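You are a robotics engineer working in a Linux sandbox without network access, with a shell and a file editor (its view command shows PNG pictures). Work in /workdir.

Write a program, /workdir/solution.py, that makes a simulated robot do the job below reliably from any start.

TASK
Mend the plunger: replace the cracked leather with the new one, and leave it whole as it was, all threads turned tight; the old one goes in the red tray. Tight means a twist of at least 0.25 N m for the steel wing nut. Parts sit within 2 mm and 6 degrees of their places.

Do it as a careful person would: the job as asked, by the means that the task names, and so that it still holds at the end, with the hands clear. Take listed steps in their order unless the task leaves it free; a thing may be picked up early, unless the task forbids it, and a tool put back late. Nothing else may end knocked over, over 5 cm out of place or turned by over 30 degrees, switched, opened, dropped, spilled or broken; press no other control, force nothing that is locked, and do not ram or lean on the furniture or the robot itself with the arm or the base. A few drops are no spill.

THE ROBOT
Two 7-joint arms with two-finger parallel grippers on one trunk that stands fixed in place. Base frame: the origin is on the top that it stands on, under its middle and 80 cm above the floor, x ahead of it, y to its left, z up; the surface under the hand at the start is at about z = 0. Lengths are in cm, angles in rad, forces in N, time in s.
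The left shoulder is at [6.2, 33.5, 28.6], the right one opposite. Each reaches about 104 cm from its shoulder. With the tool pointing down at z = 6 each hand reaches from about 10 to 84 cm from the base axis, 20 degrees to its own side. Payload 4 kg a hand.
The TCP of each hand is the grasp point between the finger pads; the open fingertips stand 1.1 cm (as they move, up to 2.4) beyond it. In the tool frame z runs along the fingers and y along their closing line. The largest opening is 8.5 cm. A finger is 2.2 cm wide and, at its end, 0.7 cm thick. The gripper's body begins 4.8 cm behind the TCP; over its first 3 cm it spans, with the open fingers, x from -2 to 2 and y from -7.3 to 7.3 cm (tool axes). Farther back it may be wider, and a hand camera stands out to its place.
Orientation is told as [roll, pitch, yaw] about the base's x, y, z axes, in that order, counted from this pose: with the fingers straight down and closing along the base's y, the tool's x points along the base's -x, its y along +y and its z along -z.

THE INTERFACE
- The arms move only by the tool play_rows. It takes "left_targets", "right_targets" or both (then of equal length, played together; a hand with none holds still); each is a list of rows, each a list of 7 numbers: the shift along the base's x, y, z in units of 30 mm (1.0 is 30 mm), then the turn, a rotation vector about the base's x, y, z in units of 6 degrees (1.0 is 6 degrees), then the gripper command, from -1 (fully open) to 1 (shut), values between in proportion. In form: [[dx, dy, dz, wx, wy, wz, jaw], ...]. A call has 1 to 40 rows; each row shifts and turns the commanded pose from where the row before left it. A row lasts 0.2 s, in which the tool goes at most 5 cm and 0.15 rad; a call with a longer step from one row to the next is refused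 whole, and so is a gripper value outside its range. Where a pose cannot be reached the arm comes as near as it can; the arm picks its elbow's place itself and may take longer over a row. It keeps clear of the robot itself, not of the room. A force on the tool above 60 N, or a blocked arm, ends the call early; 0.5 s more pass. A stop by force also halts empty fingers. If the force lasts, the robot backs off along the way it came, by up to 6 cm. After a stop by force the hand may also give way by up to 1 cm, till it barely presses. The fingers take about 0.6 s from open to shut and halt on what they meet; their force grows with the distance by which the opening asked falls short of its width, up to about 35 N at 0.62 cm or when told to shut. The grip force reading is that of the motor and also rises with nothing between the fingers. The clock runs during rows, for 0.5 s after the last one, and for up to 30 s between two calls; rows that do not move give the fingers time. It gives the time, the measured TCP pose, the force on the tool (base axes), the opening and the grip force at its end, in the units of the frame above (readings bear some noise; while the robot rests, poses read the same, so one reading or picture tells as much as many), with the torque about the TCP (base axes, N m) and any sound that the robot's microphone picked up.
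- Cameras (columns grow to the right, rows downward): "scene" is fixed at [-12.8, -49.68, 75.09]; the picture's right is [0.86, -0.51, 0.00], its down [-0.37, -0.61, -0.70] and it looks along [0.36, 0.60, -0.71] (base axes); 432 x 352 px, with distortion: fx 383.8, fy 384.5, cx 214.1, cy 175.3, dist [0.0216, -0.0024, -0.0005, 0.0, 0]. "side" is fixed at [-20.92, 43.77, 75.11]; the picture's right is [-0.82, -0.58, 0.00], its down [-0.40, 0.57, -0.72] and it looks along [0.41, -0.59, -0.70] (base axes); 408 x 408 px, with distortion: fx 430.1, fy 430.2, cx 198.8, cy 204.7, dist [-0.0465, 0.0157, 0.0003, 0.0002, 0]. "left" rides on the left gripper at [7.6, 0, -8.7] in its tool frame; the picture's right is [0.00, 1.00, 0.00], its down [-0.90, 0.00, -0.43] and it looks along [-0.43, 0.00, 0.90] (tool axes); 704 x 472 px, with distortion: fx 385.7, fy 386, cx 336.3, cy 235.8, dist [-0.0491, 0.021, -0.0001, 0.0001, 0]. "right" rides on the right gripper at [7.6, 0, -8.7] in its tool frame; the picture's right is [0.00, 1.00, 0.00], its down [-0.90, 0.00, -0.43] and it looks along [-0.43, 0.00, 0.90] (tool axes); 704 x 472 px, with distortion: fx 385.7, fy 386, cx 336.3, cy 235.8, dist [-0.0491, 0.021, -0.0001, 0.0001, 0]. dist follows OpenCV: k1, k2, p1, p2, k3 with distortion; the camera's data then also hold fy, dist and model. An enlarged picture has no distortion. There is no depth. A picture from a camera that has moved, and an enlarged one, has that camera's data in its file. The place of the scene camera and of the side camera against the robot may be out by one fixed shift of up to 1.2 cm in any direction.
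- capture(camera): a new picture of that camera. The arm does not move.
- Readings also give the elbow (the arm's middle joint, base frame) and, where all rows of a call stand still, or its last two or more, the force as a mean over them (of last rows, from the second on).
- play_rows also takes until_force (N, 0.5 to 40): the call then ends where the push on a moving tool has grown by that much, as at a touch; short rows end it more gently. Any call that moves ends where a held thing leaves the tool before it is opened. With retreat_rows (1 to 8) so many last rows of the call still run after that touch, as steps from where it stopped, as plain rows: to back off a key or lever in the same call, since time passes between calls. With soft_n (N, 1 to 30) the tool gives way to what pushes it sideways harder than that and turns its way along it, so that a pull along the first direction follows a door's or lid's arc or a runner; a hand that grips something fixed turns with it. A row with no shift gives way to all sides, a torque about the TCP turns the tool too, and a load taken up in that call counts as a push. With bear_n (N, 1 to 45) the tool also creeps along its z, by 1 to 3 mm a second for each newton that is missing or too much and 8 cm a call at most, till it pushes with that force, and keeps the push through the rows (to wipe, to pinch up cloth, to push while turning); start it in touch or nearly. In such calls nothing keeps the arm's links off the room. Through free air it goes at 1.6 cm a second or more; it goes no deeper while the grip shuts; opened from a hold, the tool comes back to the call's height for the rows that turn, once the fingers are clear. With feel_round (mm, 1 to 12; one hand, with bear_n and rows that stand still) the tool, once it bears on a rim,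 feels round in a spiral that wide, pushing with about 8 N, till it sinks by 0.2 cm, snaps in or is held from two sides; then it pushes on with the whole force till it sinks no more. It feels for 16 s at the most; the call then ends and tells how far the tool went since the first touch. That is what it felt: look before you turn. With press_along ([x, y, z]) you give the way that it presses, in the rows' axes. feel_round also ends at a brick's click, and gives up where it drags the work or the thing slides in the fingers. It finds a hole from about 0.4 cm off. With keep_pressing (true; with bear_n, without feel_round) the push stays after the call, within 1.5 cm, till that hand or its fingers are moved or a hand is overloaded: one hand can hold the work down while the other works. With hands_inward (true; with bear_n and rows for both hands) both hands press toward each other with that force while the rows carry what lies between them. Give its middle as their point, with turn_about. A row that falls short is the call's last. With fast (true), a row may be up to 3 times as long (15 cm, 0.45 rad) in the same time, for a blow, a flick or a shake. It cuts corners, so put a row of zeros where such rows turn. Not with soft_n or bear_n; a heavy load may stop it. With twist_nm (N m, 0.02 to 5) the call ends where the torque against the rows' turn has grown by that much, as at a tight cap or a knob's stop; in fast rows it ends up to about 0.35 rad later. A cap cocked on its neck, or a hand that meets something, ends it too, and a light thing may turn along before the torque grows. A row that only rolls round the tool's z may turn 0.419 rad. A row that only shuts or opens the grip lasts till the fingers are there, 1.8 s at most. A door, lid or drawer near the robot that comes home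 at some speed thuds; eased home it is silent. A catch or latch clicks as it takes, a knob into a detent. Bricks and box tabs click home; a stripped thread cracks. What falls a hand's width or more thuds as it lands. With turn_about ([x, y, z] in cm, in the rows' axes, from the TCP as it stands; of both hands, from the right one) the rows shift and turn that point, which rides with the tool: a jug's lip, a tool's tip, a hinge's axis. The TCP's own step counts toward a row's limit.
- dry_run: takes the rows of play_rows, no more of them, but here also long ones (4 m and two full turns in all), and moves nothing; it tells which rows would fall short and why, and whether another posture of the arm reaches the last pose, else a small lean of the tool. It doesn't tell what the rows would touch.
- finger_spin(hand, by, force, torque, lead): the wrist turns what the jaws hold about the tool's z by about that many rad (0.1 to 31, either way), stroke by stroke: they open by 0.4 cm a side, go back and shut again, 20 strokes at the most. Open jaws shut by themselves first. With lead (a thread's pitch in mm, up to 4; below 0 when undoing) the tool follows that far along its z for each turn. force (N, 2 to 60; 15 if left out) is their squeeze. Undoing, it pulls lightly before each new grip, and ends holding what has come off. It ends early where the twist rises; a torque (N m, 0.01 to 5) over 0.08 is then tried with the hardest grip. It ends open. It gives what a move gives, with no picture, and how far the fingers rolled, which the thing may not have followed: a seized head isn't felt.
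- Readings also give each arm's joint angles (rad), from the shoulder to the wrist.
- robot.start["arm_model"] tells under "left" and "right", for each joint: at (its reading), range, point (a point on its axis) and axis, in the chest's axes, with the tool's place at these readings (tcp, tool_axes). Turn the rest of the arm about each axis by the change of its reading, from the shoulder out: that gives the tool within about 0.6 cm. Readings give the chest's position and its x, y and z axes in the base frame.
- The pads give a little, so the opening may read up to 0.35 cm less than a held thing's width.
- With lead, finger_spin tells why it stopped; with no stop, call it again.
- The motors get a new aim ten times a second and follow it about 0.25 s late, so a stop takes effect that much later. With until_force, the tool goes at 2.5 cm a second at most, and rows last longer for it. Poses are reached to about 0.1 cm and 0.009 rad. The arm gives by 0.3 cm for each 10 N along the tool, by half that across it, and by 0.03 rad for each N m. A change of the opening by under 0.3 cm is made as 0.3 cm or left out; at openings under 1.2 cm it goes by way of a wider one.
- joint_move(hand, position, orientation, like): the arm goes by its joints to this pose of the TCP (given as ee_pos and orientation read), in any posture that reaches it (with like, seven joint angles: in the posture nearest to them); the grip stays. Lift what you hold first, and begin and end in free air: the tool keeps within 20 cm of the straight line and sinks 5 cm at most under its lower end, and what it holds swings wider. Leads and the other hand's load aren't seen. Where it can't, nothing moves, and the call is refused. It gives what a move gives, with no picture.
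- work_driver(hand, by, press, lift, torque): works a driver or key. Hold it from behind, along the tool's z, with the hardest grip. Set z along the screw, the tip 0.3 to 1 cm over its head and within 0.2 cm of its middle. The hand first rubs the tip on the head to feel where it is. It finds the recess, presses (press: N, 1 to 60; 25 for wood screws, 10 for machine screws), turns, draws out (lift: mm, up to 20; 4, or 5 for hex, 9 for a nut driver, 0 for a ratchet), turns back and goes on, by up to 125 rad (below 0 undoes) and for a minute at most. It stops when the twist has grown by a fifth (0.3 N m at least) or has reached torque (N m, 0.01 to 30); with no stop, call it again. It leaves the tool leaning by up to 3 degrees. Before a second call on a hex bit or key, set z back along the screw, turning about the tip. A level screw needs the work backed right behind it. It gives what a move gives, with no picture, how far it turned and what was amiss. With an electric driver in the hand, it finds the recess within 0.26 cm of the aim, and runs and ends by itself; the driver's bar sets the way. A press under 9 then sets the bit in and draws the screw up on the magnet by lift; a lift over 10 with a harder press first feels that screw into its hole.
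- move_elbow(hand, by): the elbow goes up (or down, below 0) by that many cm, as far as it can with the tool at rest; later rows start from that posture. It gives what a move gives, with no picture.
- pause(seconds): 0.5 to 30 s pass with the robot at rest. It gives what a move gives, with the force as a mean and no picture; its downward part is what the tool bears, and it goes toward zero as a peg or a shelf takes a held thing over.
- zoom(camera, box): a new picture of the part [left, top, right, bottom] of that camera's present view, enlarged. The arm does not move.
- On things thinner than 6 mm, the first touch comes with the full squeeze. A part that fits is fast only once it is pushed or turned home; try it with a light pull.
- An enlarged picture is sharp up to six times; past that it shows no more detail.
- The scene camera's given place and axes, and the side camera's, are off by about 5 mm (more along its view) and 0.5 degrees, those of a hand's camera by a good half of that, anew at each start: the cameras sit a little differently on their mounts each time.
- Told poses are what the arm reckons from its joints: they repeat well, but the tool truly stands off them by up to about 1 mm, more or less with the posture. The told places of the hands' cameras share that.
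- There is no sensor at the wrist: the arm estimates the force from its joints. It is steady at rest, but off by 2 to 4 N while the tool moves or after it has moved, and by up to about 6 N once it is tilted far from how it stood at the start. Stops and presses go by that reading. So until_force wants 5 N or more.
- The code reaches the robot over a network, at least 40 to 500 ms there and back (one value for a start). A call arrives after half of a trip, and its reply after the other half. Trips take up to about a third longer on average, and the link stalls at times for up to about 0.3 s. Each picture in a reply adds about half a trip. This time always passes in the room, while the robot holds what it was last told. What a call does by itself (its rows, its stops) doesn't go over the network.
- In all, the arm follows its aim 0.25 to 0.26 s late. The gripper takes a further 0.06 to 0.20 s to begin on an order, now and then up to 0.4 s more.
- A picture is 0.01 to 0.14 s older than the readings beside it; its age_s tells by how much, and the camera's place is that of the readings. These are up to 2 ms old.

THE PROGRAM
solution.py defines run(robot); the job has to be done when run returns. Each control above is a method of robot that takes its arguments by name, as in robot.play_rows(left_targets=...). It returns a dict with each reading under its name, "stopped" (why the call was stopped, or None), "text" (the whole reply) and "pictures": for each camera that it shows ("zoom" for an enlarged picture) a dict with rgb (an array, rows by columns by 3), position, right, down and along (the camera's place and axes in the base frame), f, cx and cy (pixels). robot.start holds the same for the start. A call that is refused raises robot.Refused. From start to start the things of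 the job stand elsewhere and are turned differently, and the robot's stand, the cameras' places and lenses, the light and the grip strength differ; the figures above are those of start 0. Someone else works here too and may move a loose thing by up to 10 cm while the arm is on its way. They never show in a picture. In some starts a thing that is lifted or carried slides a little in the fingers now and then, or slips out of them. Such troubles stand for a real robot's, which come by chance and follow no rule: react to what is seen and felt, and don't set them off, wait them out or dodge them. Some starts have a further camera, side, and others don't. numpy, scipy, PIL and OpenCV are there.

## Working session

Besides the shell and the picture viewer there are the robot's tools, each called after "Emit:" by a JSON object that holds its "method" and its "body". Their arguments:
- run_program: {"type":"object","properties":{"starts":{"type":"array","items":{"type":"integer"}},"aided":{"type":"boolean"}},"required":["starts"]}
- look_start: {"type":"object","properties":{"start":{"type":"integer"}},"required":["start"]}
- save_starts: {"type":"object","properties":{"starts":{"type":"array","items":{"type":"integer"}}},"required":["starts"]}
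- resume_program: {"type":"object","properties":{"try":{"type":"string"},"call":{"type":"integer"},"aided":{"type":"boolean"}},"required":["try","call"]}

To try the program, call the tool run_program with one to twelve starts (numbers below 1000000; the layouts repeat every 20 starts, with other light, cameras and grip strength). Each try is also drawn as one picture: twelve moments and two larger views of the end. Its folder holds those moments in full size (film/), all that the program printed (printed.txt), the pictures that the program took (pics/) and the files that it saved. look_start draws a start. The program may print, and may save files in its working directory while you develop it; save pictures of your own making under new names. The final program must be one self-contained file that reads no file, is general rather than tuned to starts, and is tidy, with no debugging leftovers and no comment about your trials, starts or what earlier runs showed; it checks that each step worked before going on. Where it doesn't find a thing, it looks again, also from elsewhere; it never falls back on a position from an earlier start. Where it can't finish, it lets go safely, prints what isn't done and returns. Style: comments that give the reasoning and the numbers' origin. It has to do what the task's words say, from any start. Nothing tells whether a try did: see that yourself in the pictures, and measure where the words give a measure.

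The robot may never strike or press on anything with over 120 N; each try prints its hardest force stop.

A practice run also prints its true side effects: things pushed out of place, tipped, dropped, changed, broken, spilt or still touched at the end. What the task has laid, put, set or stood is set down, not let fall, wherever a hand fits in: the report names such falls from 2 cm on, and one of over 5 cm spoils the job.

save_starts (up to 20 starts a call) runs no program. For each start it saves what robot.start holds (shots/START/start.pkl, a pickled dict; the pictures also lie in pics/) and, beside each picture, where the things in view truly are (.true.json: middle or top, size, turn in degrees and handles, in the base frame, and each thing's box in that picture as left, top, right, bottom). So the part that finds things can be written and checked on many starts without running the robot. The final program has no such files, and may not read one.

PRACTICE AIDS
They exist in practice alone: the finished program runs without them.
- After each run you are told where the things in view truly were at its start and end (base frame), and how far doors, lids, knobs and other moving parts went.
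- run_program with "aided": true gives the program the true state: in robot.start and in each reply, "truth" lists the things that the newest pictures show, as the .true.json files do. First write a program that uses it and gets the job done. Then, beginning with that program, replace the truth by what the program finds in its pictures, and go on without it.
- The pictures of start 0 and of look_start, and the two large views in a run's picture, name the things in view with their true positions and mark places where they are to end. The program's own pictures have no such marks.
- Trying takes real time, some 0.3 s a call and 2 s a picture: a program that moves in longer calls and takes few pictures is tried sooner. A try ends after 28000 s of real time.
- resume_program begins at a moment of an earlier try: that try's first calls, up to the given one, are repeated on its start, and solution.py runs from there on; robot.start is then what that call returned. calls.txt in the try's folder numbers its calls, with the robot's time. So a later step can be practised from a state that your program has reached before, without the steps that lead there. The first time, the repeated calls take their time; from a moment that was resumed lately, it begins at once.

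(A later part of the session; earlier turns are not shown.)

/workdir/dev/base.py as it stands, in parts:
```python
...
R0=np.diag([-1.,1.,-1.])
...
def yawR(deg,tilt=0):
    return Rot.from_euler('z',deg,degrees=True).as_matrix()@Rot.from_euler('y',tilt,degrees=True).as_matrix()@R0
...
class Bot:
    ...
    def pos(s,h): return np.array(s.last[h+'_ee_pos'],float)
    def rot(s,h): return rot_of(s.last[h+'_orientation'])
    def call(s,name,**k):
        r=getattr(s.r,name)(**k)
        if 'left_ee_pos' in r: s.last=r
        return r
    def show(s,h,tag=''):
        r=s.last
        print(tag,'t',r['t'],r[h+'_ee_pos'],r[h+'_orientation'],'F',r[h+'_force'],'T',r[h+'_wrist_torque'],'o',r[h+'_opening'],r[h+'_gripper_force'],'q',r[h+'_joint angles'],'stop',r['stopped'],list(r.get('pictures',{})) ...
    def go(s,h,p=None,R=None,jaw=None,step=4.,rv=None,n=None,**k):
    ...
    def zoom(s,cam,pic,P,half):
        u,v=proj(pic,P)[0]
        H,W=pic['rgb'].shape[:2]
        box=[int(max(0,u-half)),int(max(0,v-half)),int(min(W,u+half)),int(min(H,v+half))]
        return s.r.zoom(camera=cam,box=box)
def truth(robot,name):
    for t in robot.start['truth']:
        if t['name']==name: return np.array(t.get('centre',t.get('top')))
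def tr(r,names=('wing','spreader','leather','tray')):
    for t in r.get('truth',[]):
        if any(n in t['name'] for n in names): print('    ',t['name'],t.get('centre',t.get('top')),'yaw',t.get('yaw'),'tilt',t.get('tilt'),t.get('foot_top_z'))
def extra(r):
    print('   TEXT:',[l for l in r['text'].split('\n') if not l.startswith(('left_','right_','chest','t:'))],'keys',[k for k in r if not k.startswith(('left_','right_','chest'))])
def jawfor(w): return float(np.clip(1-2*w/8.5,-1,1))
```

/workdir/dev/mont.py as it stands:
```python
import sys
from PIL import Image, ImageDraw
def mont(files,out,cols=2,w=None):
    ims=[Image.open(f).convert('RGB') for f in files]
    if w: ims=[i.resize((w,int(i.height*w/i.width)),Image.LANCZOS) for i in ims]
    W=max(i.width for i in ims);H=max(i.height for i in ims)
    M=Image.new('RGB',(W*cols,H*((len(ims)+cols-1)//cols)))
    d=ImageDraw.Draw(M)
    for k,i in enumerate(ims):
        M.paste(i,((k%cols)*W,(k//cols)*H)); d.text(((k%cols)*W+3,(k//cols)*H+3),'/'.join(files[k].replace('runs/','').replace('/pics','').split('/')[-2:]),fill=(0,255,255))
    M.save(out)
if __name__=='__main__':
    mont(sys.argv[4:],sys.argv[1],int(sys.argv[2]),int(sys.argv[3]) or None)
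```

```bash
cd /workdir; cat runs/003_start0/printed.txt | head -8; ls runs/003_start0/pics/*.png; P=runs/003_start0/pics; python dev/mont.py /tmp/a.png 3 560 $(ls $P/*.png | grep -v 000_ | head -6) $(ls $P/*.png | tail -3)
```

```text
go t 3.0 [26.09, -13.97, 29.95] [0.007, 0.0, -1.573] F [2.3, -0.4, -0.8] T [0.12, 0.49, 0.03] o 8.52 0.0 q [-0.312, -0.066, -0.988, 1.918, -0.054, 1.257, 0.909] stop None []
go t 6.2 [13.92, -1.98, 19.98] [0.002, 0.004, 3.138] F [0.3, 0.9, -1.7] T [0.01, 0.29, 0.01] o 6.04 0.0 q [0.757, 0.229, -0.668, 2.039, 0.182, 0.93, -1.525] stop None []
go t 7.7 [13.97, -2.02, 12.38] [0.0, -0.005, 3.14] F [0.4, 1.0, 0.4] T [-0.16, 0.28, 0.05] o 6.04 0.2 q [0.855, 0.386, -0.579, 2.166, 0.325, 0.677, -1.66] stop None []
go t 8.5 [14.03, -1.94, 12.42] [-0.002, -0.005, -3.134] F [0.7, 0.6, 0.2] T [-0.06, 0.27, 0.06] o 6.04 0.1 q [0.855, 0.386, -0.581, 2.162, 0.328, 0.677, -1.653] stop None []
   TEXT: ["right joints allow a turn about the tool's z of: [2.793, -5.934]"] keys ['stopped', 'text', 't', "right joints allow a turn about the tool's z of", 'truth', 'pictures']
     brass spreader [14.0, -2.0, 8.1] yaw -90.0 tilt 0 [6.6, 9.6]
     steel wing nut [14.0, -2.0, 10.8] yaw -90.0 tilt 0 [9.6, 12.0]
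 t 37.1 [13.97, -2.03, 12.54] [0.009, -0.002, 0.0] F [0.5, -0.2, -1.6] T [0.05, 0.15, 0.07] o 6.72 0.0 q [0.461, 0.67, -1.251, 2.161, 0.836, 0.923, 0.929] stop None []
runs/003_start0/pics/000_left.png
runs/003_start0/pics/000_right.png
runs/003_start0/pics/000_scene.png
runs/003_start0/pics/000_side.png
runs/003_start0/pics/006_right.png
runs/003_start0/pics/007_zoom.png
runs/003_start0/pics/008_zoom.png
runs/003_start0/pics/011_right.png
runs/003_start0/pics/012_zoom.png
runs/003_start0/pics/013_zoom.png
runs/003_start0/pics/016_right.png
runs/003_start0/pics/017_zoom.png
runs/003_start0/pics/018_zoom.png
runs/003_start0/pics/021_right.png
runs/003_start0/pics/022_zoom.png
runs/003_start0/pics/023_zoom.png
runs/003_start0/pics/026_right.png
runs/003_start0/pics/027_zoom.png
runs/003_start0/pics/028_zoom.png
runs/003_start0/pics/031_right.png
runs/003_start0/pics/032_zoom.png
runs/003_start0/pics/033_zoom.png
```

View /tmp/a.png

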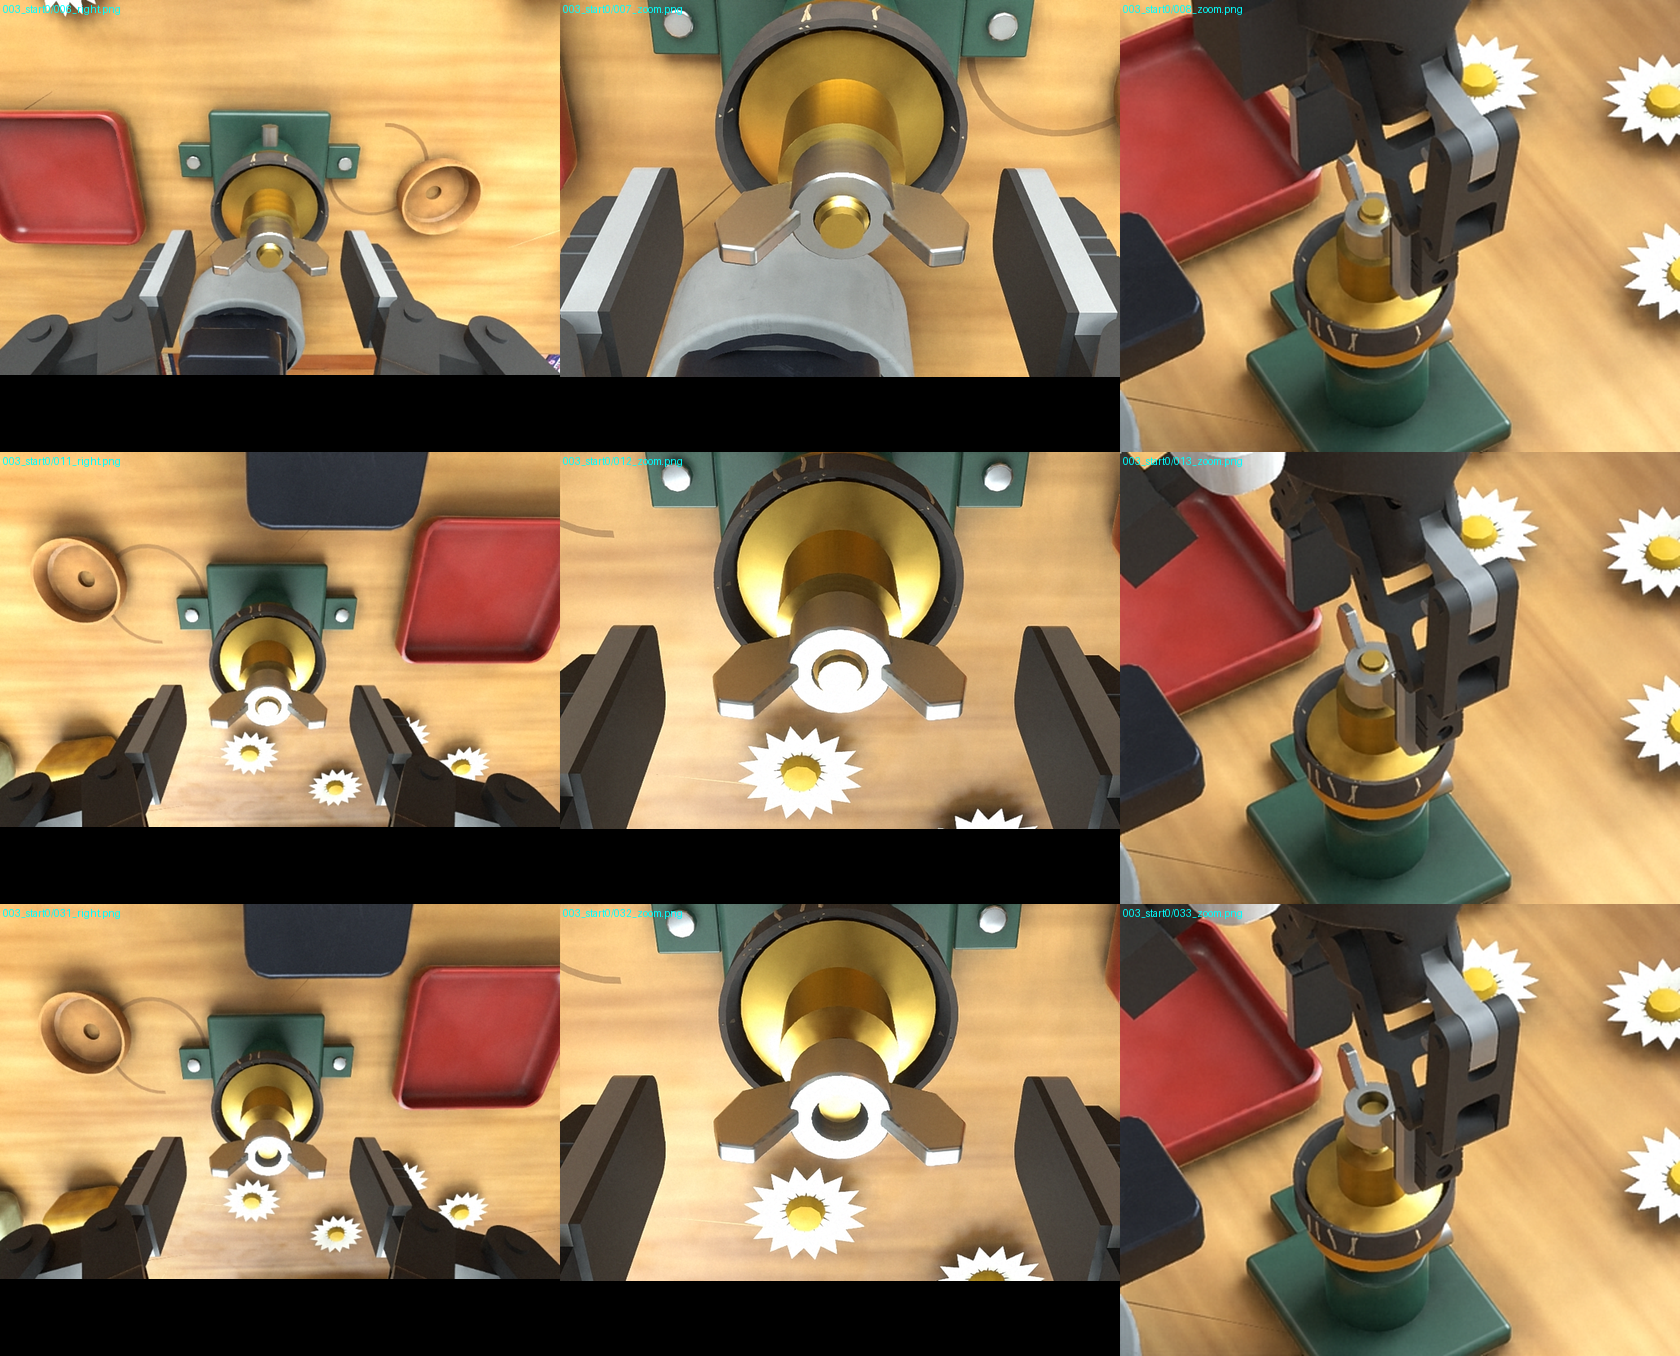

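```bash
cd /workdir; cat dev/base.py > solution.py; cat >> solution.py <<'E'
def run(robot):
    b=Bot(robot)
    P=np.array([14,-2,10.8])
    def look():
        r=robot.capture(camera='right'); tr(r,('wing','spreader'))
        b.zoom('right',r['pictures']['right'],b.pos('right')-[0,0,2],110)
        robot.zoom(camera='scene',box=[170,170,240,240])
    b.last=robot.pause(seconds=0.5)
    for i in range(10):
        r=b.call('finger_spin',hand='right',by=-3.14,force=25,lead=-1.5); b.show('right'); extra(r)
        look()
        if r['right_gripper_force']>5: break
    b.jaw['right']=1
    b.go('right',b.pos('right')+[0,0,4],step=.5,until_force=10); extra(b.last)
    look()
E
```

```text
(no output)
```

Emit:
{"method": "resume_program", "body": {"try": "003_start0", "call": 27, "aided": true}}

```text
start 0: the program ran to its end; ended at 269 s after 17 calls; force stops 0; side effects: bucket nut is still touched; picture: runs/004_start0/film.png
truly, at the start (base frame, cm): new leather middle [11.6, -14.3, 0.9], turned 33.0 degrees; brass spreader middle [14.0, -2.0, 8.1], turned -90.0 degrees; steel wing nut middle [14.0, -2.0, 10.8], turned -90.0 degrees; cracked leather middle [14.0, -2.0, 7.1], turned -90.0 degrees; scrap tray top [12.5, 13.0, 0.4], turned -90.0 degrees; flower press crank middle [43.0, 6.0, 28.4], turned to 0.0 degrees (shut 0.0, open 1800.0); flower press platen middle [49.0, 6.0, 11.5], slid to 0.0 (shut 0.0, open 8.6); 20 gram weight middle [41.0, -23.0, 1.0], turned -90.0 degrees; 20 gram weight middle [41.0, -28.5, 1.0], turned -90.0 degrees; beeswax block middle [28.0, -18.0, 1.9], turned -80.0 degrees; 50 gram weight middle [41.0, -34.0, 1.4], turned -90.0 degrees; olive soap cake middle [28.0, -29.0, 2.0], turned -98.0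 degrees; daisy head middle [31.5, 4.5, 0.7], turned -10.0 degrees; daisy head middle [29.0, 16.0, 0.7], turned -90.0 degrees; daisy head middle [25.5, 9.5, 0.7], turned -50.0 degrees; 100 gram weight middle [41.0, -39.5, 1.8], turned -90.0 degrees
truly, at the end (base frame, cm): new leather middle [11.6, -14.3, 0.9], turned 33.0 degrees; brass spreader middle [14.0, -2.0, 8.1], turned -90.0 degrees; steel wing nut middle [14.0, -2.1, 16.2], turned 47.0 degrees; cracked leather middle [14.0, -2.0, 7.1], turned -90.0 degrees; scrap tray top [12.5, 13.0, 0.4], turned -90.0 degrees; flower press crank middle [43.0, 6.0, 28.4], turned to 0.0 degrees (shut 0.0, open 1800.0); daisy head middle [27.0, -3.5, 0.7], turned 30.0 degrees; red tray middle [12.5, 13.0, 0.9], turned -90.0 degrees; daisy head middle [25.5, 9.5, 0.7], turned -50.0 degrees; daisy head middle [31.5, 4.5, 0.7], turned -10.0 degrees; beeswax block middle [28.0, -18.0, 1.9], turned -80.0 degrees; flower press platen middle [49.0, 6.0, 11.5], slid to 0.0 (shut 0.0, open 8.6); daisy head middle [29.0, 16.0, 0.7], turned -90.0 degrees; olive soap cake middle [28.0, -29.0, 2.0], turned -98.0 degrees; 20 gram weight middle [41.0, -23.0, 1.0], turned -90.0 degrees; walnut middle [46.0, 30.0, 1.4], turned 110.0 degrees
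truly, parts that move: flower press crank turns from 0 (shut) to 1800 (open) degrees: 0 at the start, 0 to 0 on the way, 0 at the end; flower press platen slides from 0 (shut) to 86 (open) mm: 0 at the start, 0 to 0 on the way, 0 at the end
 t 231.0 [13.97, -2.03, 13.33] [0.016, 0.002, -0.012] F [1.6, 0.8, -0.8] T [-0.14, 0.35, -0.05] o 6.72 0.1 q [0.511, 0.532, -1.091, 2.157, 0.661, 0.819, 1.11] stop None []
   TEXT: ['fingers rolled: -3.142', 'strokes: 3'] keys ['stopped', 'text', 't', 'fingers rolled', 'strokes', 'truth', 'pictures']
     brass spreader [14.0, -2.0, 8.1] yaw -90.0 tilt 0 [6.6, 9.6]
     steel wing nut [14.0, -2.0, 11.6] yaw 88.0 tilt 0 [10.4, 12.8]
 t 255.8 [14.06, -2.05, 13.45] [0.024, 0.003, -0.011] F [0.8, 0.5, -0.9] T [-0.17, 0.34, 0.07] o 6.72 0.2 q [0.494, 0.529, -1.103, 2.162, 0.663, 0.812, 1.114] stop None []
   TEXT: ['fingers rolled: -3.142', 'strokes: 3'] keys ['stopped', 'text', 't', 'fingers rolled', 'strokes', 'truth', 'pictures']
     brass spreader [14.0, -2.0, 8.1] yaw -90.0 tilt 0 [6.6, 9.6]
     steel wing nut [14.0, -2.0, 11.7] yaw -92.0 tilt 0 [10.5, 12.9]
 t 265.4 [13.98, -2.09, 14.08] [-0.016, -0.021, 2.428] F [1.2, 0.7, -3.1] T [-0.08, 0.34, -0.03] o 4.61 34.2 q [0.387, 1.011, -1.669, 2.154, 1.063, 1.326, 3.058] stop it has come off its thread and is still held []
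   TEXT: ['fingers rolled: -2.443', 'strokes: 2', 'stopped: it has come off its thread and is still held'] keys ['stopped', 'text', 't', 'fingers rolled', 'strokes', 'truth', 'pictures']
     brass spreader [14.0, -2.0, 8.1] yaw -90.0 tilt 0 [6.6, 9.6]
     steel wing nut [14.0, -2.1, 12.3] yaw 47.0 tilt 3 [10.9, 13.6]
go t 268.3 [13.98, -2.13, 18.06] [-0.014, -0.021, 2.428] F [1.1, 0.8, -2.4] T [-0.17, 0.38, -0.07] o 4.61 34.7 q [0.377, 1.033, -1.82, 2.087, 1.004, 1.482, 3.056] stop None []
   TEXT: ["right joints allow a turn about the tool's z of: [6.283, -0.349]"] keys ['stopped', 'text', 't', "right joints allow a turn about the tool's z of", 'truth', 'pictures']
     brass spreader [14.0, -2.0, 8.1] yaw -90.0 tilt 0 [6.6, 9.6]
     steel wing nut [14.0, -2.1, 16.2] yaw 47.0 tilt 3 [14.9, 17.6]
```

```bash
cd /workdir; ls runs/004_start0/pics/*.png; P=runs/004_start0/pics; python dev/mont.py /tmp/a.png 3 560  $(ls $P/*.png | tail -6); cat runs/004_start0/calls.txt | tail -20
```

```text
runs/004_start0/pics/034_zoom.png
runs/004_start0/pics/038_right.png
runs/004_start0/pics/039_zoom.png
runs/004_start0/pics/040_zoom.png
runs/004_start0/pics/043_right.png
runs/004_start0/pics/044_zoom.png
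runs/004_start0/pics/045_zoom.png
runs/004_start0/pics/047_right.png
runs/004_start0/pics/048_zoom.png
runs/004_start0/pics/049_zoom.png
runs/004_start0/pics/051_right.png
runs/004_start0/pics/052_zoom.png
runs/004_start0/pics/053_zoom.png
25 205.4 s capture
26 205.7 s zoom
27 205.9 s zoom
28 207.2 s pause
29 231.0 s finger_spin
30 231.1 s capture
31 231.4 s zoom
32 231.6 s zoom
33 255.8 s finger_spin
34 256.0 s capture
35 256.2 s zoom
36 256.5 s zoom
37 265.4 s finger_spin
38 265.6 s capture
39 265.8 s zoom
40 266.0 s zoom
41 268.3 s play_rows
42 268.5 s capture
43 268.7 s zoom
44 268.9 s zoom
```

View /tmp/a.png

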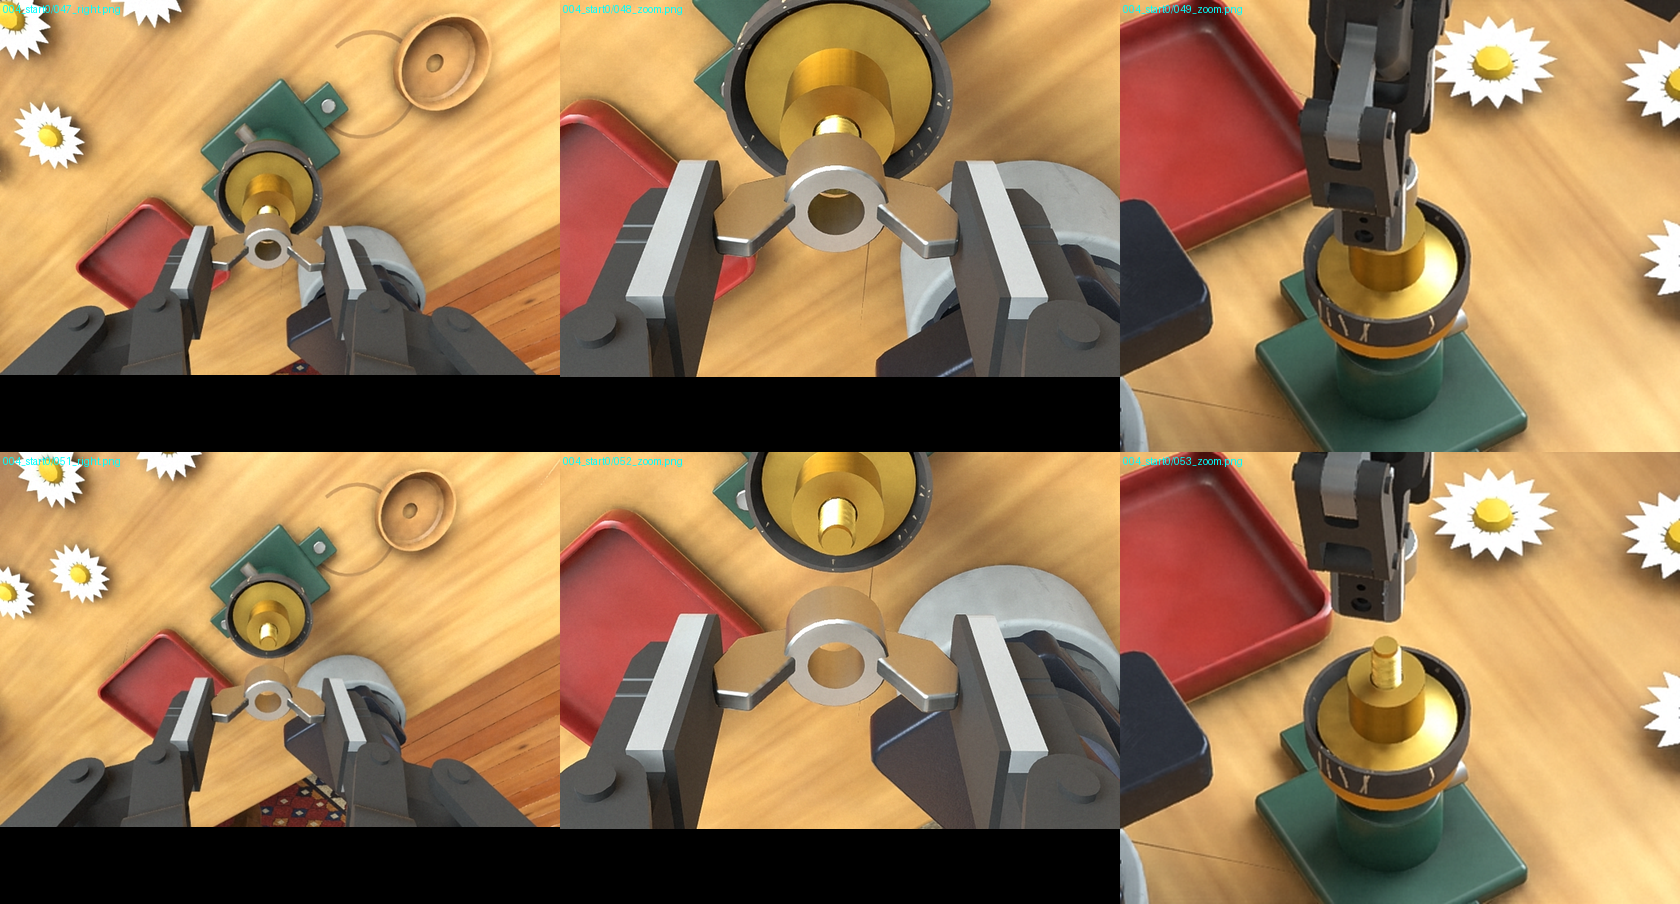

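```bash
cd /workdir; cat dev/base.py > solution.py; cat >> solution.py <<'E'
def dry(b,h,poses,jaw):
    p=b.pos(h); R=b.rot(h); rows=[]
    for q,S in poses:
        rows.append([*map(float,(np.array(q)-p)/3),*map(float,np.degrees(Rot.from_matrix(S@R.T).as_rotvec())/6),jaw]); p=np.array(q,float);R=S
    return b.r.dry_run(**{h+'_targets':rows})
def run(robot):
    b=Bot(robot)
    P=truth(robot,'steel wing nut'); P[2]=0
    r=b.zoom('scene',robot.start['pictures']['scene'],P+[-4,0,8],60)
    r=b.zoom('side',robot.start['pictures']['side'],P+[-4,0,8],60)
    b.go('left',[36,40,38],rv=[0,0,0])
    b.go('right',[26,-8,36],rv=[0,0,-np.pi/2])
    r=b.go('right',[18,0,25],rv=[0,0,-np.pi/2],jaw=jawfor(6))
    r=robot.capture(camera='right'); b.zoom('right',r['pictures']['right'],[6,0,8],150)
    r=dry(b,'right',[(P+[0,0,20],yawR(180)),(P+[0,0,12.3],yawR(180))],jawfor(6)); print({k:v for k,v in r.items() if k!='pictures'})
    for z in (12.3,8.4):
      for yaw in range(90,331,20):
        r=dry(b,'right',[([18,0,25],yawR(yaw)),(P+[0,0,25],yawR(yaw)),(P+[0,0,z],yawR(yaw))],jawfor(6)); print(z,yaw,r['text'])
E
```

```text
(no output)
```

Emit:
{"method": "run_program", "body": {"starts": [2], "aided": true}}

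```text
start 2: the program ran to its end; ended at 11 s after 34 calls; force stops 0; side effects: none; picture: runs/005_start2/film.png
truly, at the start (base frame, cm): new leather middle [10.3, -22.0, 0.9], turned -166.0 degrees; brass spreader middle [9.0, 3.0, 8.1], turned -90.0 degrees; steel wing nut middle [9.0, 3.0, 10.8], turned -90.0 degrees; cracked leather middle [9.0, 3.0, 7.1], turned -90.0 degrees; scrap tray top [7.5, 18.0, 0.4], turned -90.0 degrees; flower press crank middle [38.1, 11.0, 28.4], turned to 0.0 degrees (shut 0.0, open 1800.0); flower press platen middle [44.0, 11.0, 11.5], slid to 0.0 (shut 0.0, open 8.6); walnut middle [41.0, 35.0, 1.4], turned 110.0 degrees; daisy head middle [24.0, 21.0, 0.7], turned -90.0 degrees; daisy head middle [26.5, 9.5, 0.7], turned -10.0 degrees; walnut middle [41.0, 42.0, 1.4], turned 70.0 degrees; daisy head middle [20.5, 14.5, 0.7], turned -50.0 degrees; kernel dish middle [26.0, 40.0, 2.1], turned -90.0 degrees; 20 gram weight middle [36.0, -18.0, 1.0], turned -90.0 degrees; beeswax block middle [23.0, -13.0, 1.9], turned -80.0 degrees; 20 gram weight middle [36.0, -23.5, 1.0], turned -90.0 degrees
truly, at the end (base frame, cm): new leather middle [10.3, -22.0, 0.9], turned -166.0 degrees; brass spreader middle [9.0, 3.0, 8.1], turned -90.0 degrees; steel wing nut middle [9.0, 3.0, 10.8], turned -90.0 degrees; cracked leather middle [9.0, 3.0, 7.1], turned -90.0 degrees; scrap tray top [7.5, 18.0, 0.4], turned -90.0 degrees; flower press crank middle [38.1, 11.0, 28.4], turned to 0.0 degrees (shut 0.0, open 1800.0); daisy head middle [22.0, 1.5, 0.7], turned 30.0 degrees; beeswax block middle [23.0, -13.0, 1.9], turned -80.0 degrees; daisy head middle [26.5, 9.5, 0.7], turned -10.0 degrees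; daisy head middle [20.5, 14.5, 0.7], turned -50.0 degrees; flower press platen middle [44.0, 11.0, 11.5], slid to 0.0 (shut 0.0, open 8.6); red tray middle [7.5, 18.0, 0.9], turned -90.0 degrees; daisy head middle [24.0, 21.0, 0.7], turned -90.0 degrees; olive soap cake middle [23.0, -24.0, 2.0], turned -98.0 degrees; 20 gram weight middle [36.0, -18.0, 1.0], turned -90.0 degrees; walnut middle [41.0, 42.0, 1.4], turned 70.0 degrees
truly, parts that move: flower press crank turns from 0 (shut) to 1800 (open) degrees: 0 at the start, 0 to 0 on the way, 0 at the end; flower press platen slides from 0 (shut) to 86 (open) mm: 0 at the start, 0 to 0 on the way, 0 at the end
'centre': [9.0, 3.0, 7.1], 'size': [5.7, 5.7, 1.7], 'yaw': -90.0, 'tilt': 0, 'foot_top_z': [6.2, 7.9]}, {'name': 'scrap tray', 'top': [7.5, 18.0, 0.4], 'size': [10.4, 9.4], 'yaw': -90.0}, {'name': 'flower press crank', 'centre': [38.1, 11.0, 28.4], 'handles': [[35.5, 11.0, 30.6]], 'moves': 'turns', 'axis': [0.0, 0.0, -1.0], 'pivot': [44.0, 11.0, 21.0], 'now': 0.0, 'shut_open': [0.0, 1800.0]}, {'name': 'daisy head', 'centre': [22.0, 1.5, 0.7], 'size': [4.4, 4.4, 1.4], 'yaw': 30.0, 'tilt': 0, 'foot_top_z': [0.0, 1.4]}, {'name': 'beeswax block', 'centre': [23.0, -13.0, 1.9], 'size': [6.0, 4.5, 3.8], 'yaw': -80.0, 'tilt': 0, 'foot_top_z': [0.0, 3.8]}, {'name': 'daisy head', 'centre': [26.5, 9.5, 0.7], 'size': [4.4, 4.4, 1.4], 'yaw': -10.0, 'tilt': 0, 'foot_top_z': [0.0, 1.4]}, {'name': 'daisy head', 'centre': [20.5, 14.5, 0.7], 'size': [4.4, 4.4, 1.4], 'yaw': -50.0, 'tilt': 0, 'foot_top_z': [0.0, 1.4]}, {'name': 'flower press platen', 'centre': [44.0, 11.0, 11.5], 'moves': 'slides', 'axis': [0.0, 0.0, -1.0], 'now': 0.0, 'shut_open': [0.0, 8.6]}, {'name': 'red tray', 'centre': [7.5, 18.0, 0.9], 'size': [11.0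, 10.0, 1.8], 'yaw': -90.0, 'tilt': 0, 'foot_top_z': [0.0, 1.8]}, {'name': 'daisy head', 'centre': [24.0, 21.0, 0.7], 'size': [4.4, 4.4, 1.4], 'yaw': -90.0, 'tilt': 0, 'foot_top_z': [0.0, 1.4]}, {'name': 'olive soap cake', 'centre': [23.0, -24.0, 2.0], 'size': [7.5, 5.0, 4.0], 'yaw': -98.0, 'tilt': 0, 'foot_top_z': [0.0, 4.0]}, {'name': '20 gram weight', 'centre': [36.0, -18.0, 1.0], 'size': [1.4, 1.4, 2.1], 'yaw': -90.0, 'tilt': 0, 'foot_top_z': [0.0, 2.1]}, {'name': 'walnut', 'centre': [41.0, 42.0, 1.4], 'size': [3.6, 3.2, 2.8], 'yaw': 70.0, 'tilt': 0, 'foot_top_z': [0.0, 2.8]}]}
12.3 90 every row is in reach
12.3 110 every row is in reach
12.3 130 every row is in reach
12.3 150 every row is in reach
12.3 170 every row is in reach
12.3 190 every row is in reach
12.3 210 every row is in reach
12.3 230 every row is in reach
12.3 250 every row is in reach
12.3 270 every row is in reach
12.3 290 every row is in reach
12.3 310 every row is in reach
12.3 330 every row is in reach
8.4 90 every row is in reach
8.4 110 every row is in reach
8.4 130 every row is in reach
8.4 150 every row is in reach
8.4 170 every row is in reach
8.4 190 every row is in reach
8.4 210 every row is in reach
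8.4 230 every row is in reach
8.4 250 every row is in reach
8.4 270 every row is in reach
8.4 290 every row is in reach
8.4 310 every row is in reach
8.4 330 every row is in reach
```

```bash
cd /workdir; D=$(ls -d runs/* | tail -1); cat $D/printed.txt | cut -c1-700;  python dev/mont.py /tmp/a.png 2 704 $(ls $D/pics/*.png | grep -v 000_)
```

```text
go t 2.9 [35.97, 40.0, 38.05] [-0.005, -0.003, 0.0] F [0.4, 0.0, -0.9] T [0.03, 0.05, 0.04] o 8.51 0.1 q [-1.587, 0.264, -1.66, 1.613, 0.258, 1.55, 3.061] stop None []
go t 5.9 [25.91, -8.06, 35.96] [0.0, -0.005, -1.575] F [2.1, 0.5, 0.9] T [-0.09, 0.46, 0.08] o 8.51 0.0 q [0.485, 0.033, -0.424, 1.66, 0.017, 1.456, 0.656] stop None []
go t 8.8 [17.99, -0.01, 25.01] [-0.002, 0.0, 3.138] F [0.3, -0.9, 1.0] T [-0.01, 0.12, 0.08] o 6.04 0.1 q [0.84, 0.195, -0.45, 1.857, 0.094, 1.108, -1.326] stop None []
{'stopped': None, 'text': 'every row is in reach', 'every row is in reach': '', 'truth': [{'name': 'new leather', 'centre': [10.3, -22.0, 0.9], 'size': [5.7, 5.7, 1.7], 'yaw': -166.0, 'tilt': 0, 'foot_top_z': [0.0, 1.7]}, {'name': 'brass spreader', 'centre': [9.0, 3.0, 8.1], 'size': [4.8, 4.8, 3.0], 'yaw': -90.0, 'tilt': 0, 'foot_top_z': [6.6, 9.6]}, {'name': 'steel wing nut', 'centre': [9.0, 3.0, 10.8], 'size': [4.6, 2.0, 2.4], 'yaw': -90.0, 'tilt': 0, 'foot_top_z': [9.6, 12.0]}, {'name': 'cracked leather', 'centre': [9.0, 3.0, 7.1], 'size': [5.7, 5.7, 1.7], 'yaw': -90.0, 'tilt': 0, 'foot_top_z': [6.2, 7.9]}, {'name': 'scrap tray', 'top': [7.5, 18.0, 0.4], 'size': [10.4, 9.4], 'yaw': -90.0}
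12.3 90 every row is in reach
12.3 110 every row is in reach
12.3 130 every row is in reach
12.3 150 every row is in reach
12.3 170 every row is in reach
12.3 190 every row is in reach
12.3 210 every row is in reach
12.3 230 every row is in reach
12.3 250 every row is in reach
12.3 270 every row is in reach
12.3 290 every row is in reach
12.3 310 every row is in reach
12.3 330 every row is in reach
8.4 90 every row is in reach
8.4 110 every row is in reach
8.4 130 every row is in reach
8.4 150 every row is in reach
8.4 170 every row is in reach
8.4 190 every row is in reach
8.4 210 every row is in reach
8.4 230 every row is in reach
8.4 250 every row is in reach
8.4 270 every row is in reach
8.4 290 every row is in reach
8.4 310 every row is in reach
8.4 330 every row is in reach
```

View /tmp/a.png

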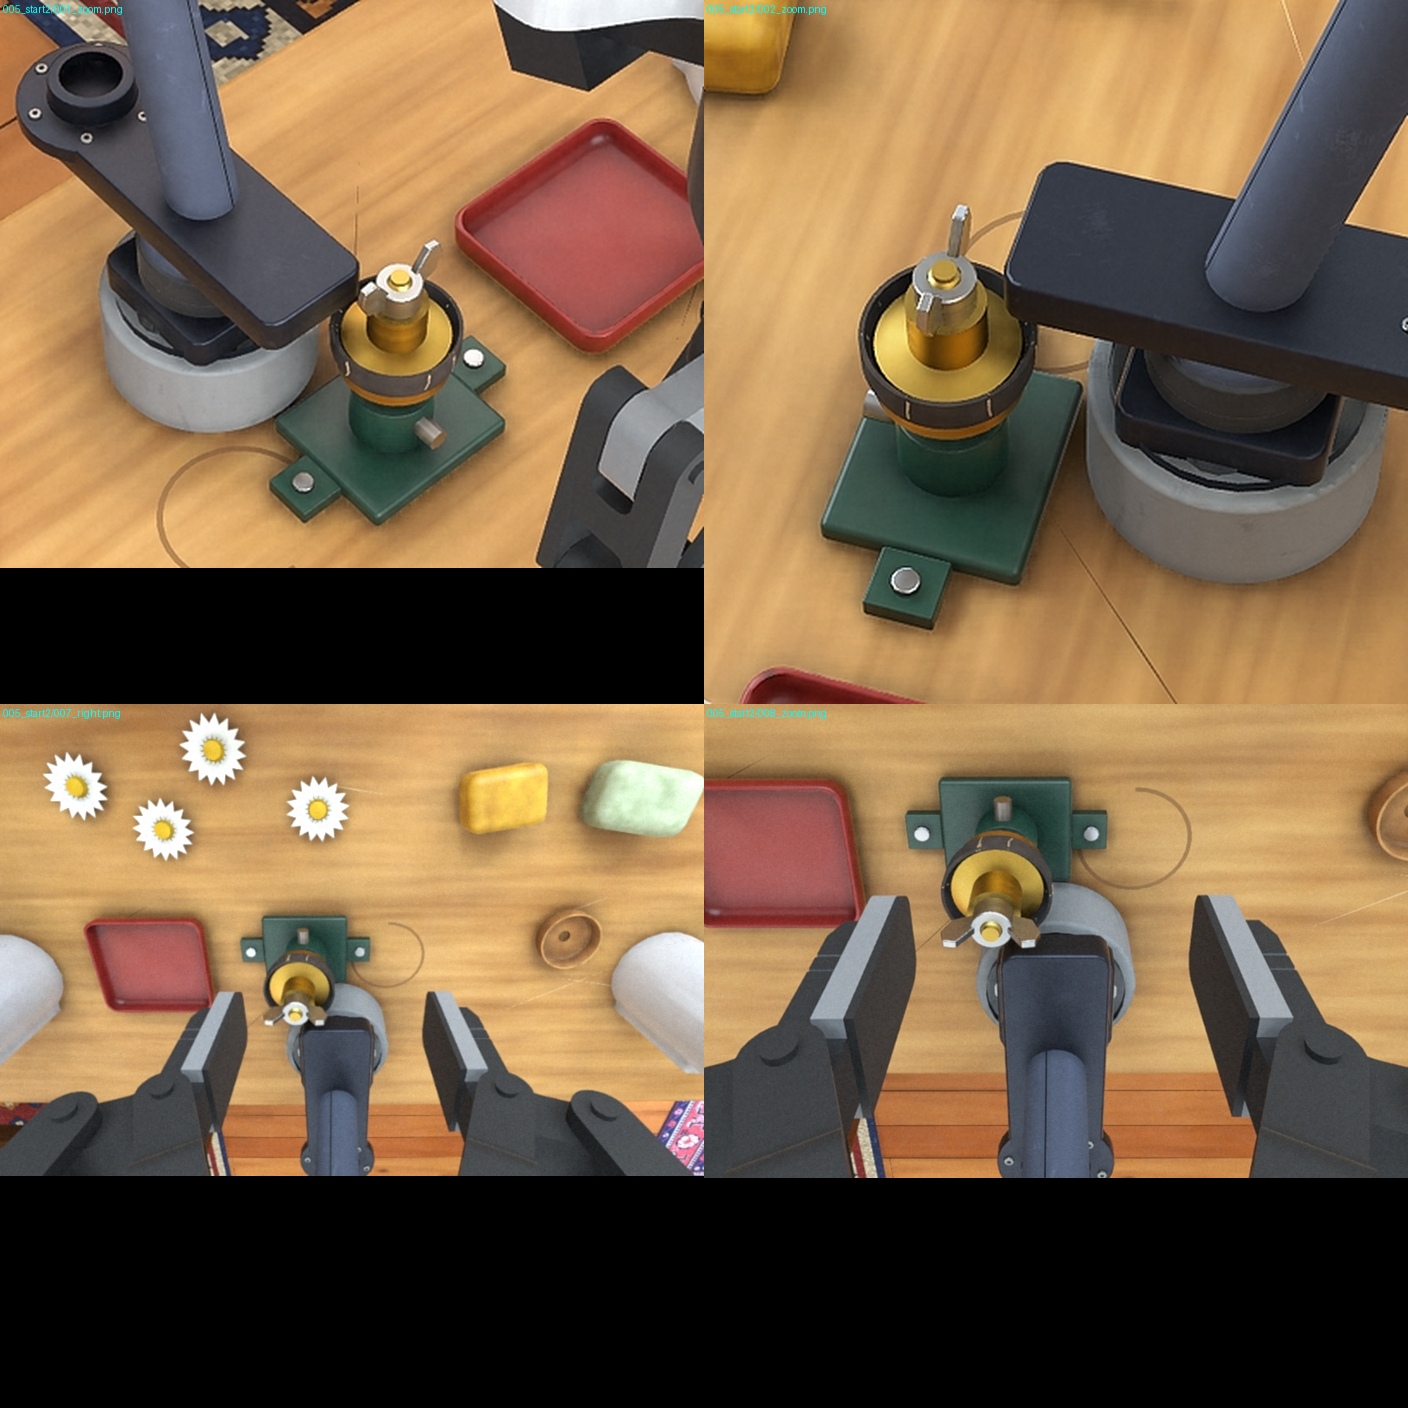

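```bash
cd /workdir; cat > dev/tri.py <<'E'
import json,numpy as np
def cam(f): return json.load(open(f))
def ray(c,u,v):
    d=np.array(c['along'])+np.array(c['right'])*(u-c['cx'])/c['f']+np.array(c['down'])*(v-c['cy'])/c.get('fy',c['f'])
    return np.array(c['position']),d/np.linalg.norm(d)
def tri(obs):
    A=np.zeros((3,3));b=np.zeros(3)
    for o,d in obs: M=np.eye(3)-np.outer(d,d);A+=M;b+=M@o
    p=np.linalg.solve(A,b); return p.round(2),[round(float(np.linalg.norm(np.cross(p-o,d))),2) for o,d in obs]
def atz(o,d,z): return (o+d*(z-o[2])/d[2]).round(2)
E
python - <<'E'
import sys; sys.path.insert(0,'dev')
from tri import *
D='runs/005_start2/pics/'
s,i,h=cam(D+'001_zoom.json'),cam(D+'002_zoom.json'),cam(D+'008_zoom.json')
a=432/704;b=408/704
print('rod',tri([ray(s,399*a,277*a),ray(i,(944-704)*b,271*b),ray(h,991-704,933-704)]))
print(tri([ray(s,272*a,322*a),ray(i,(1050-704)*b,160*b),ray(h,409,251)]))
print(tri([ray(s,361*a,265*a),ray(i,(1003-704)*b,268*b),ray(h,299,251)]))
print('low',tri([ray(s,272*a,350*a),ray(h,404,232)]))
for z in (11,11.5,12,12.5): print(z,atz(*ray(h,409,251),z),atz(*ray(h,299,251),z),atz(*ray(h,1057-704,1050-704),z),atz(*ray(h,1026-704,1072-704),z),atz(*ray(h,1088-704,1072-704),z))
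print('grey base',[atz(*ray(h,u-704,v-704),4.2) for u,v in ((978,975),(1135,975),(1057,905))])
E
```

```text
rod (array([ 8.34,  3.06, 11.18]), [0.59, 0.3, 0.33])
(array([ 6.57, -2.5 , 10.74]), [0.68, 0.29, 0.5])
(array([ 6.72,  2.44, 10.94]), [0.62, 0.2, 0.48])
low (array([ 6.25, -2.51,  8.78]), [0.45, 0.45])
11 [ 7.36 -2.64 11.  ] [ 7.35  2.57 11.  ] [ 1.23  0.   11.  ] [-0.36  1.64 11.  ] [-0.35 -1.64 11.  ]
11.5 [ 7.76 -2.58 11.5 ] [ 7.75  2.51 11.5 ] [ 1.77  0.   11.5 ] [ 0.21  1.6  11.5 ] [ 0.22 -1.6  11.5 ]
12 [ 8.16 -2.52 12.  ] [ 8.15  2.46 12.  ] [ 2.3  0.  12. ] [ 0.78  1.57 12.  ] [ 0.79 -1.57 12.  ]
12.5 [ 8.56 -2.46 12.5 ] [ 8.55  2.4  12.5 ] [2.83e+00 1.00e-02 1.25e+01] [ 1.35  1.53 12.5 ] [ 1.36 -1.53 12.5 ]
grey base [array([0.35, 4.94, 4.2 ]), array([ 0.37, -4.89,  4.2 ]), array([5.59, 0.  , 4.2 ])]
```

```bash
cd /workdir; cat >> dev/base.py <<'E'
def dry(b,h,poses,jaw):
    p=b.pos(h); R=b.rot(h); rows=[]
    for q,S in poses:
        rows.append([*map(float,(np.array(q)-p)/3),*map(float,np.degrees(Rot.from_matrix(S@R.T).as_rotvec())/6),jaw]); p=np.array(q,float);R=S
    return b.r.dry_run(**{h+'_targets':rows})
def tiltR(yaw,tilt):
    return Rot.from_euler('z',yaw,degrees=True).as_matrix()@Rot.from_euler('y',tilt,degrees=True).as_matrix()@R0
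E
cat dev/base.py > solution.py; cat >> solution.py <<'E'
def run(robot):
    b=Bot(robot)
    b.go('left',b.pos('left')*[1,1,0]+[0,0,42])
    b.go('left',[36,40,42],rv=[0,0,.8])
    b.go('right',[26,-8,36],rv=[0,0,-np.pi/2])
    r=b.go('right',[18,-5,25],rv=[0,0,-np.pi/2],jaw=jawfor(6))
    for q in ([0,0,25],[0,0,12],[5,0,12],[-3,-10,5]):
        r=dry(b,'right',[(np.array(q)*[1,1,0]+[0,0,25],yawR(180)),(q,yawR(180))],jawfor(6)); print(q,{k:v for k,v in r.items() if k not in('pictures','truth')})
    for q in ([10.3,-22,2.3],[2.5,-20,2.3],[0.4,-15.4,2.3],[16.2,-23,2.3]):
      out=np.degrees(np.arctan2(q[1]+33.5,q[0]-5.8))
      for yaw,sg in ((out,1),(out+180,-1)):
        for t in (0,20,30,40):
          R=tiltR(yaw,sg*t)
          r=dry(b,'right',[([18,-5,25],yawR((yaw+180)/2 if sg<0 else (yaw+180)/2)),(np.array(q)-R[:,2]*10,R),(q,R)],jawfor(7)); print(q,round(yaw),sg*t,R[:,2].round(2),r['text'])
    b.go('right',[17,-6,6],yawR(180))
    for w in (8.5,7,5.7,4.6,2.4,0):
        b.go('right',[17,-6,3.6],yawR(180),jaw=jawfor(w),n=5)
        r=b.go('right',[17,-6,0],step=.15,until_force=8); extra(r); print('   w',w)
        if w==7:
            b.go('right',n=3)
            b.go('right',b.pos('right')-[0,0,.3],n=3)
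            b.go('right',n=3);b.go('right',n=3)
    b.go('right',[17,-6,10],yawR(180))
    for i in range(3): b.go('right',n=1)
    for i in range(8): b.go('right',b.pos('right')+[.05,0,0],n=1)
    for i in range(8): b.go('right',b.pos('right')+[0,-.05,0],n=1)
    for i in range(5): b.go('right',[17,-6,10],yawR(180))
    for i in range(3): b.go('right',n=4)
E
```

```text
(no output)
```

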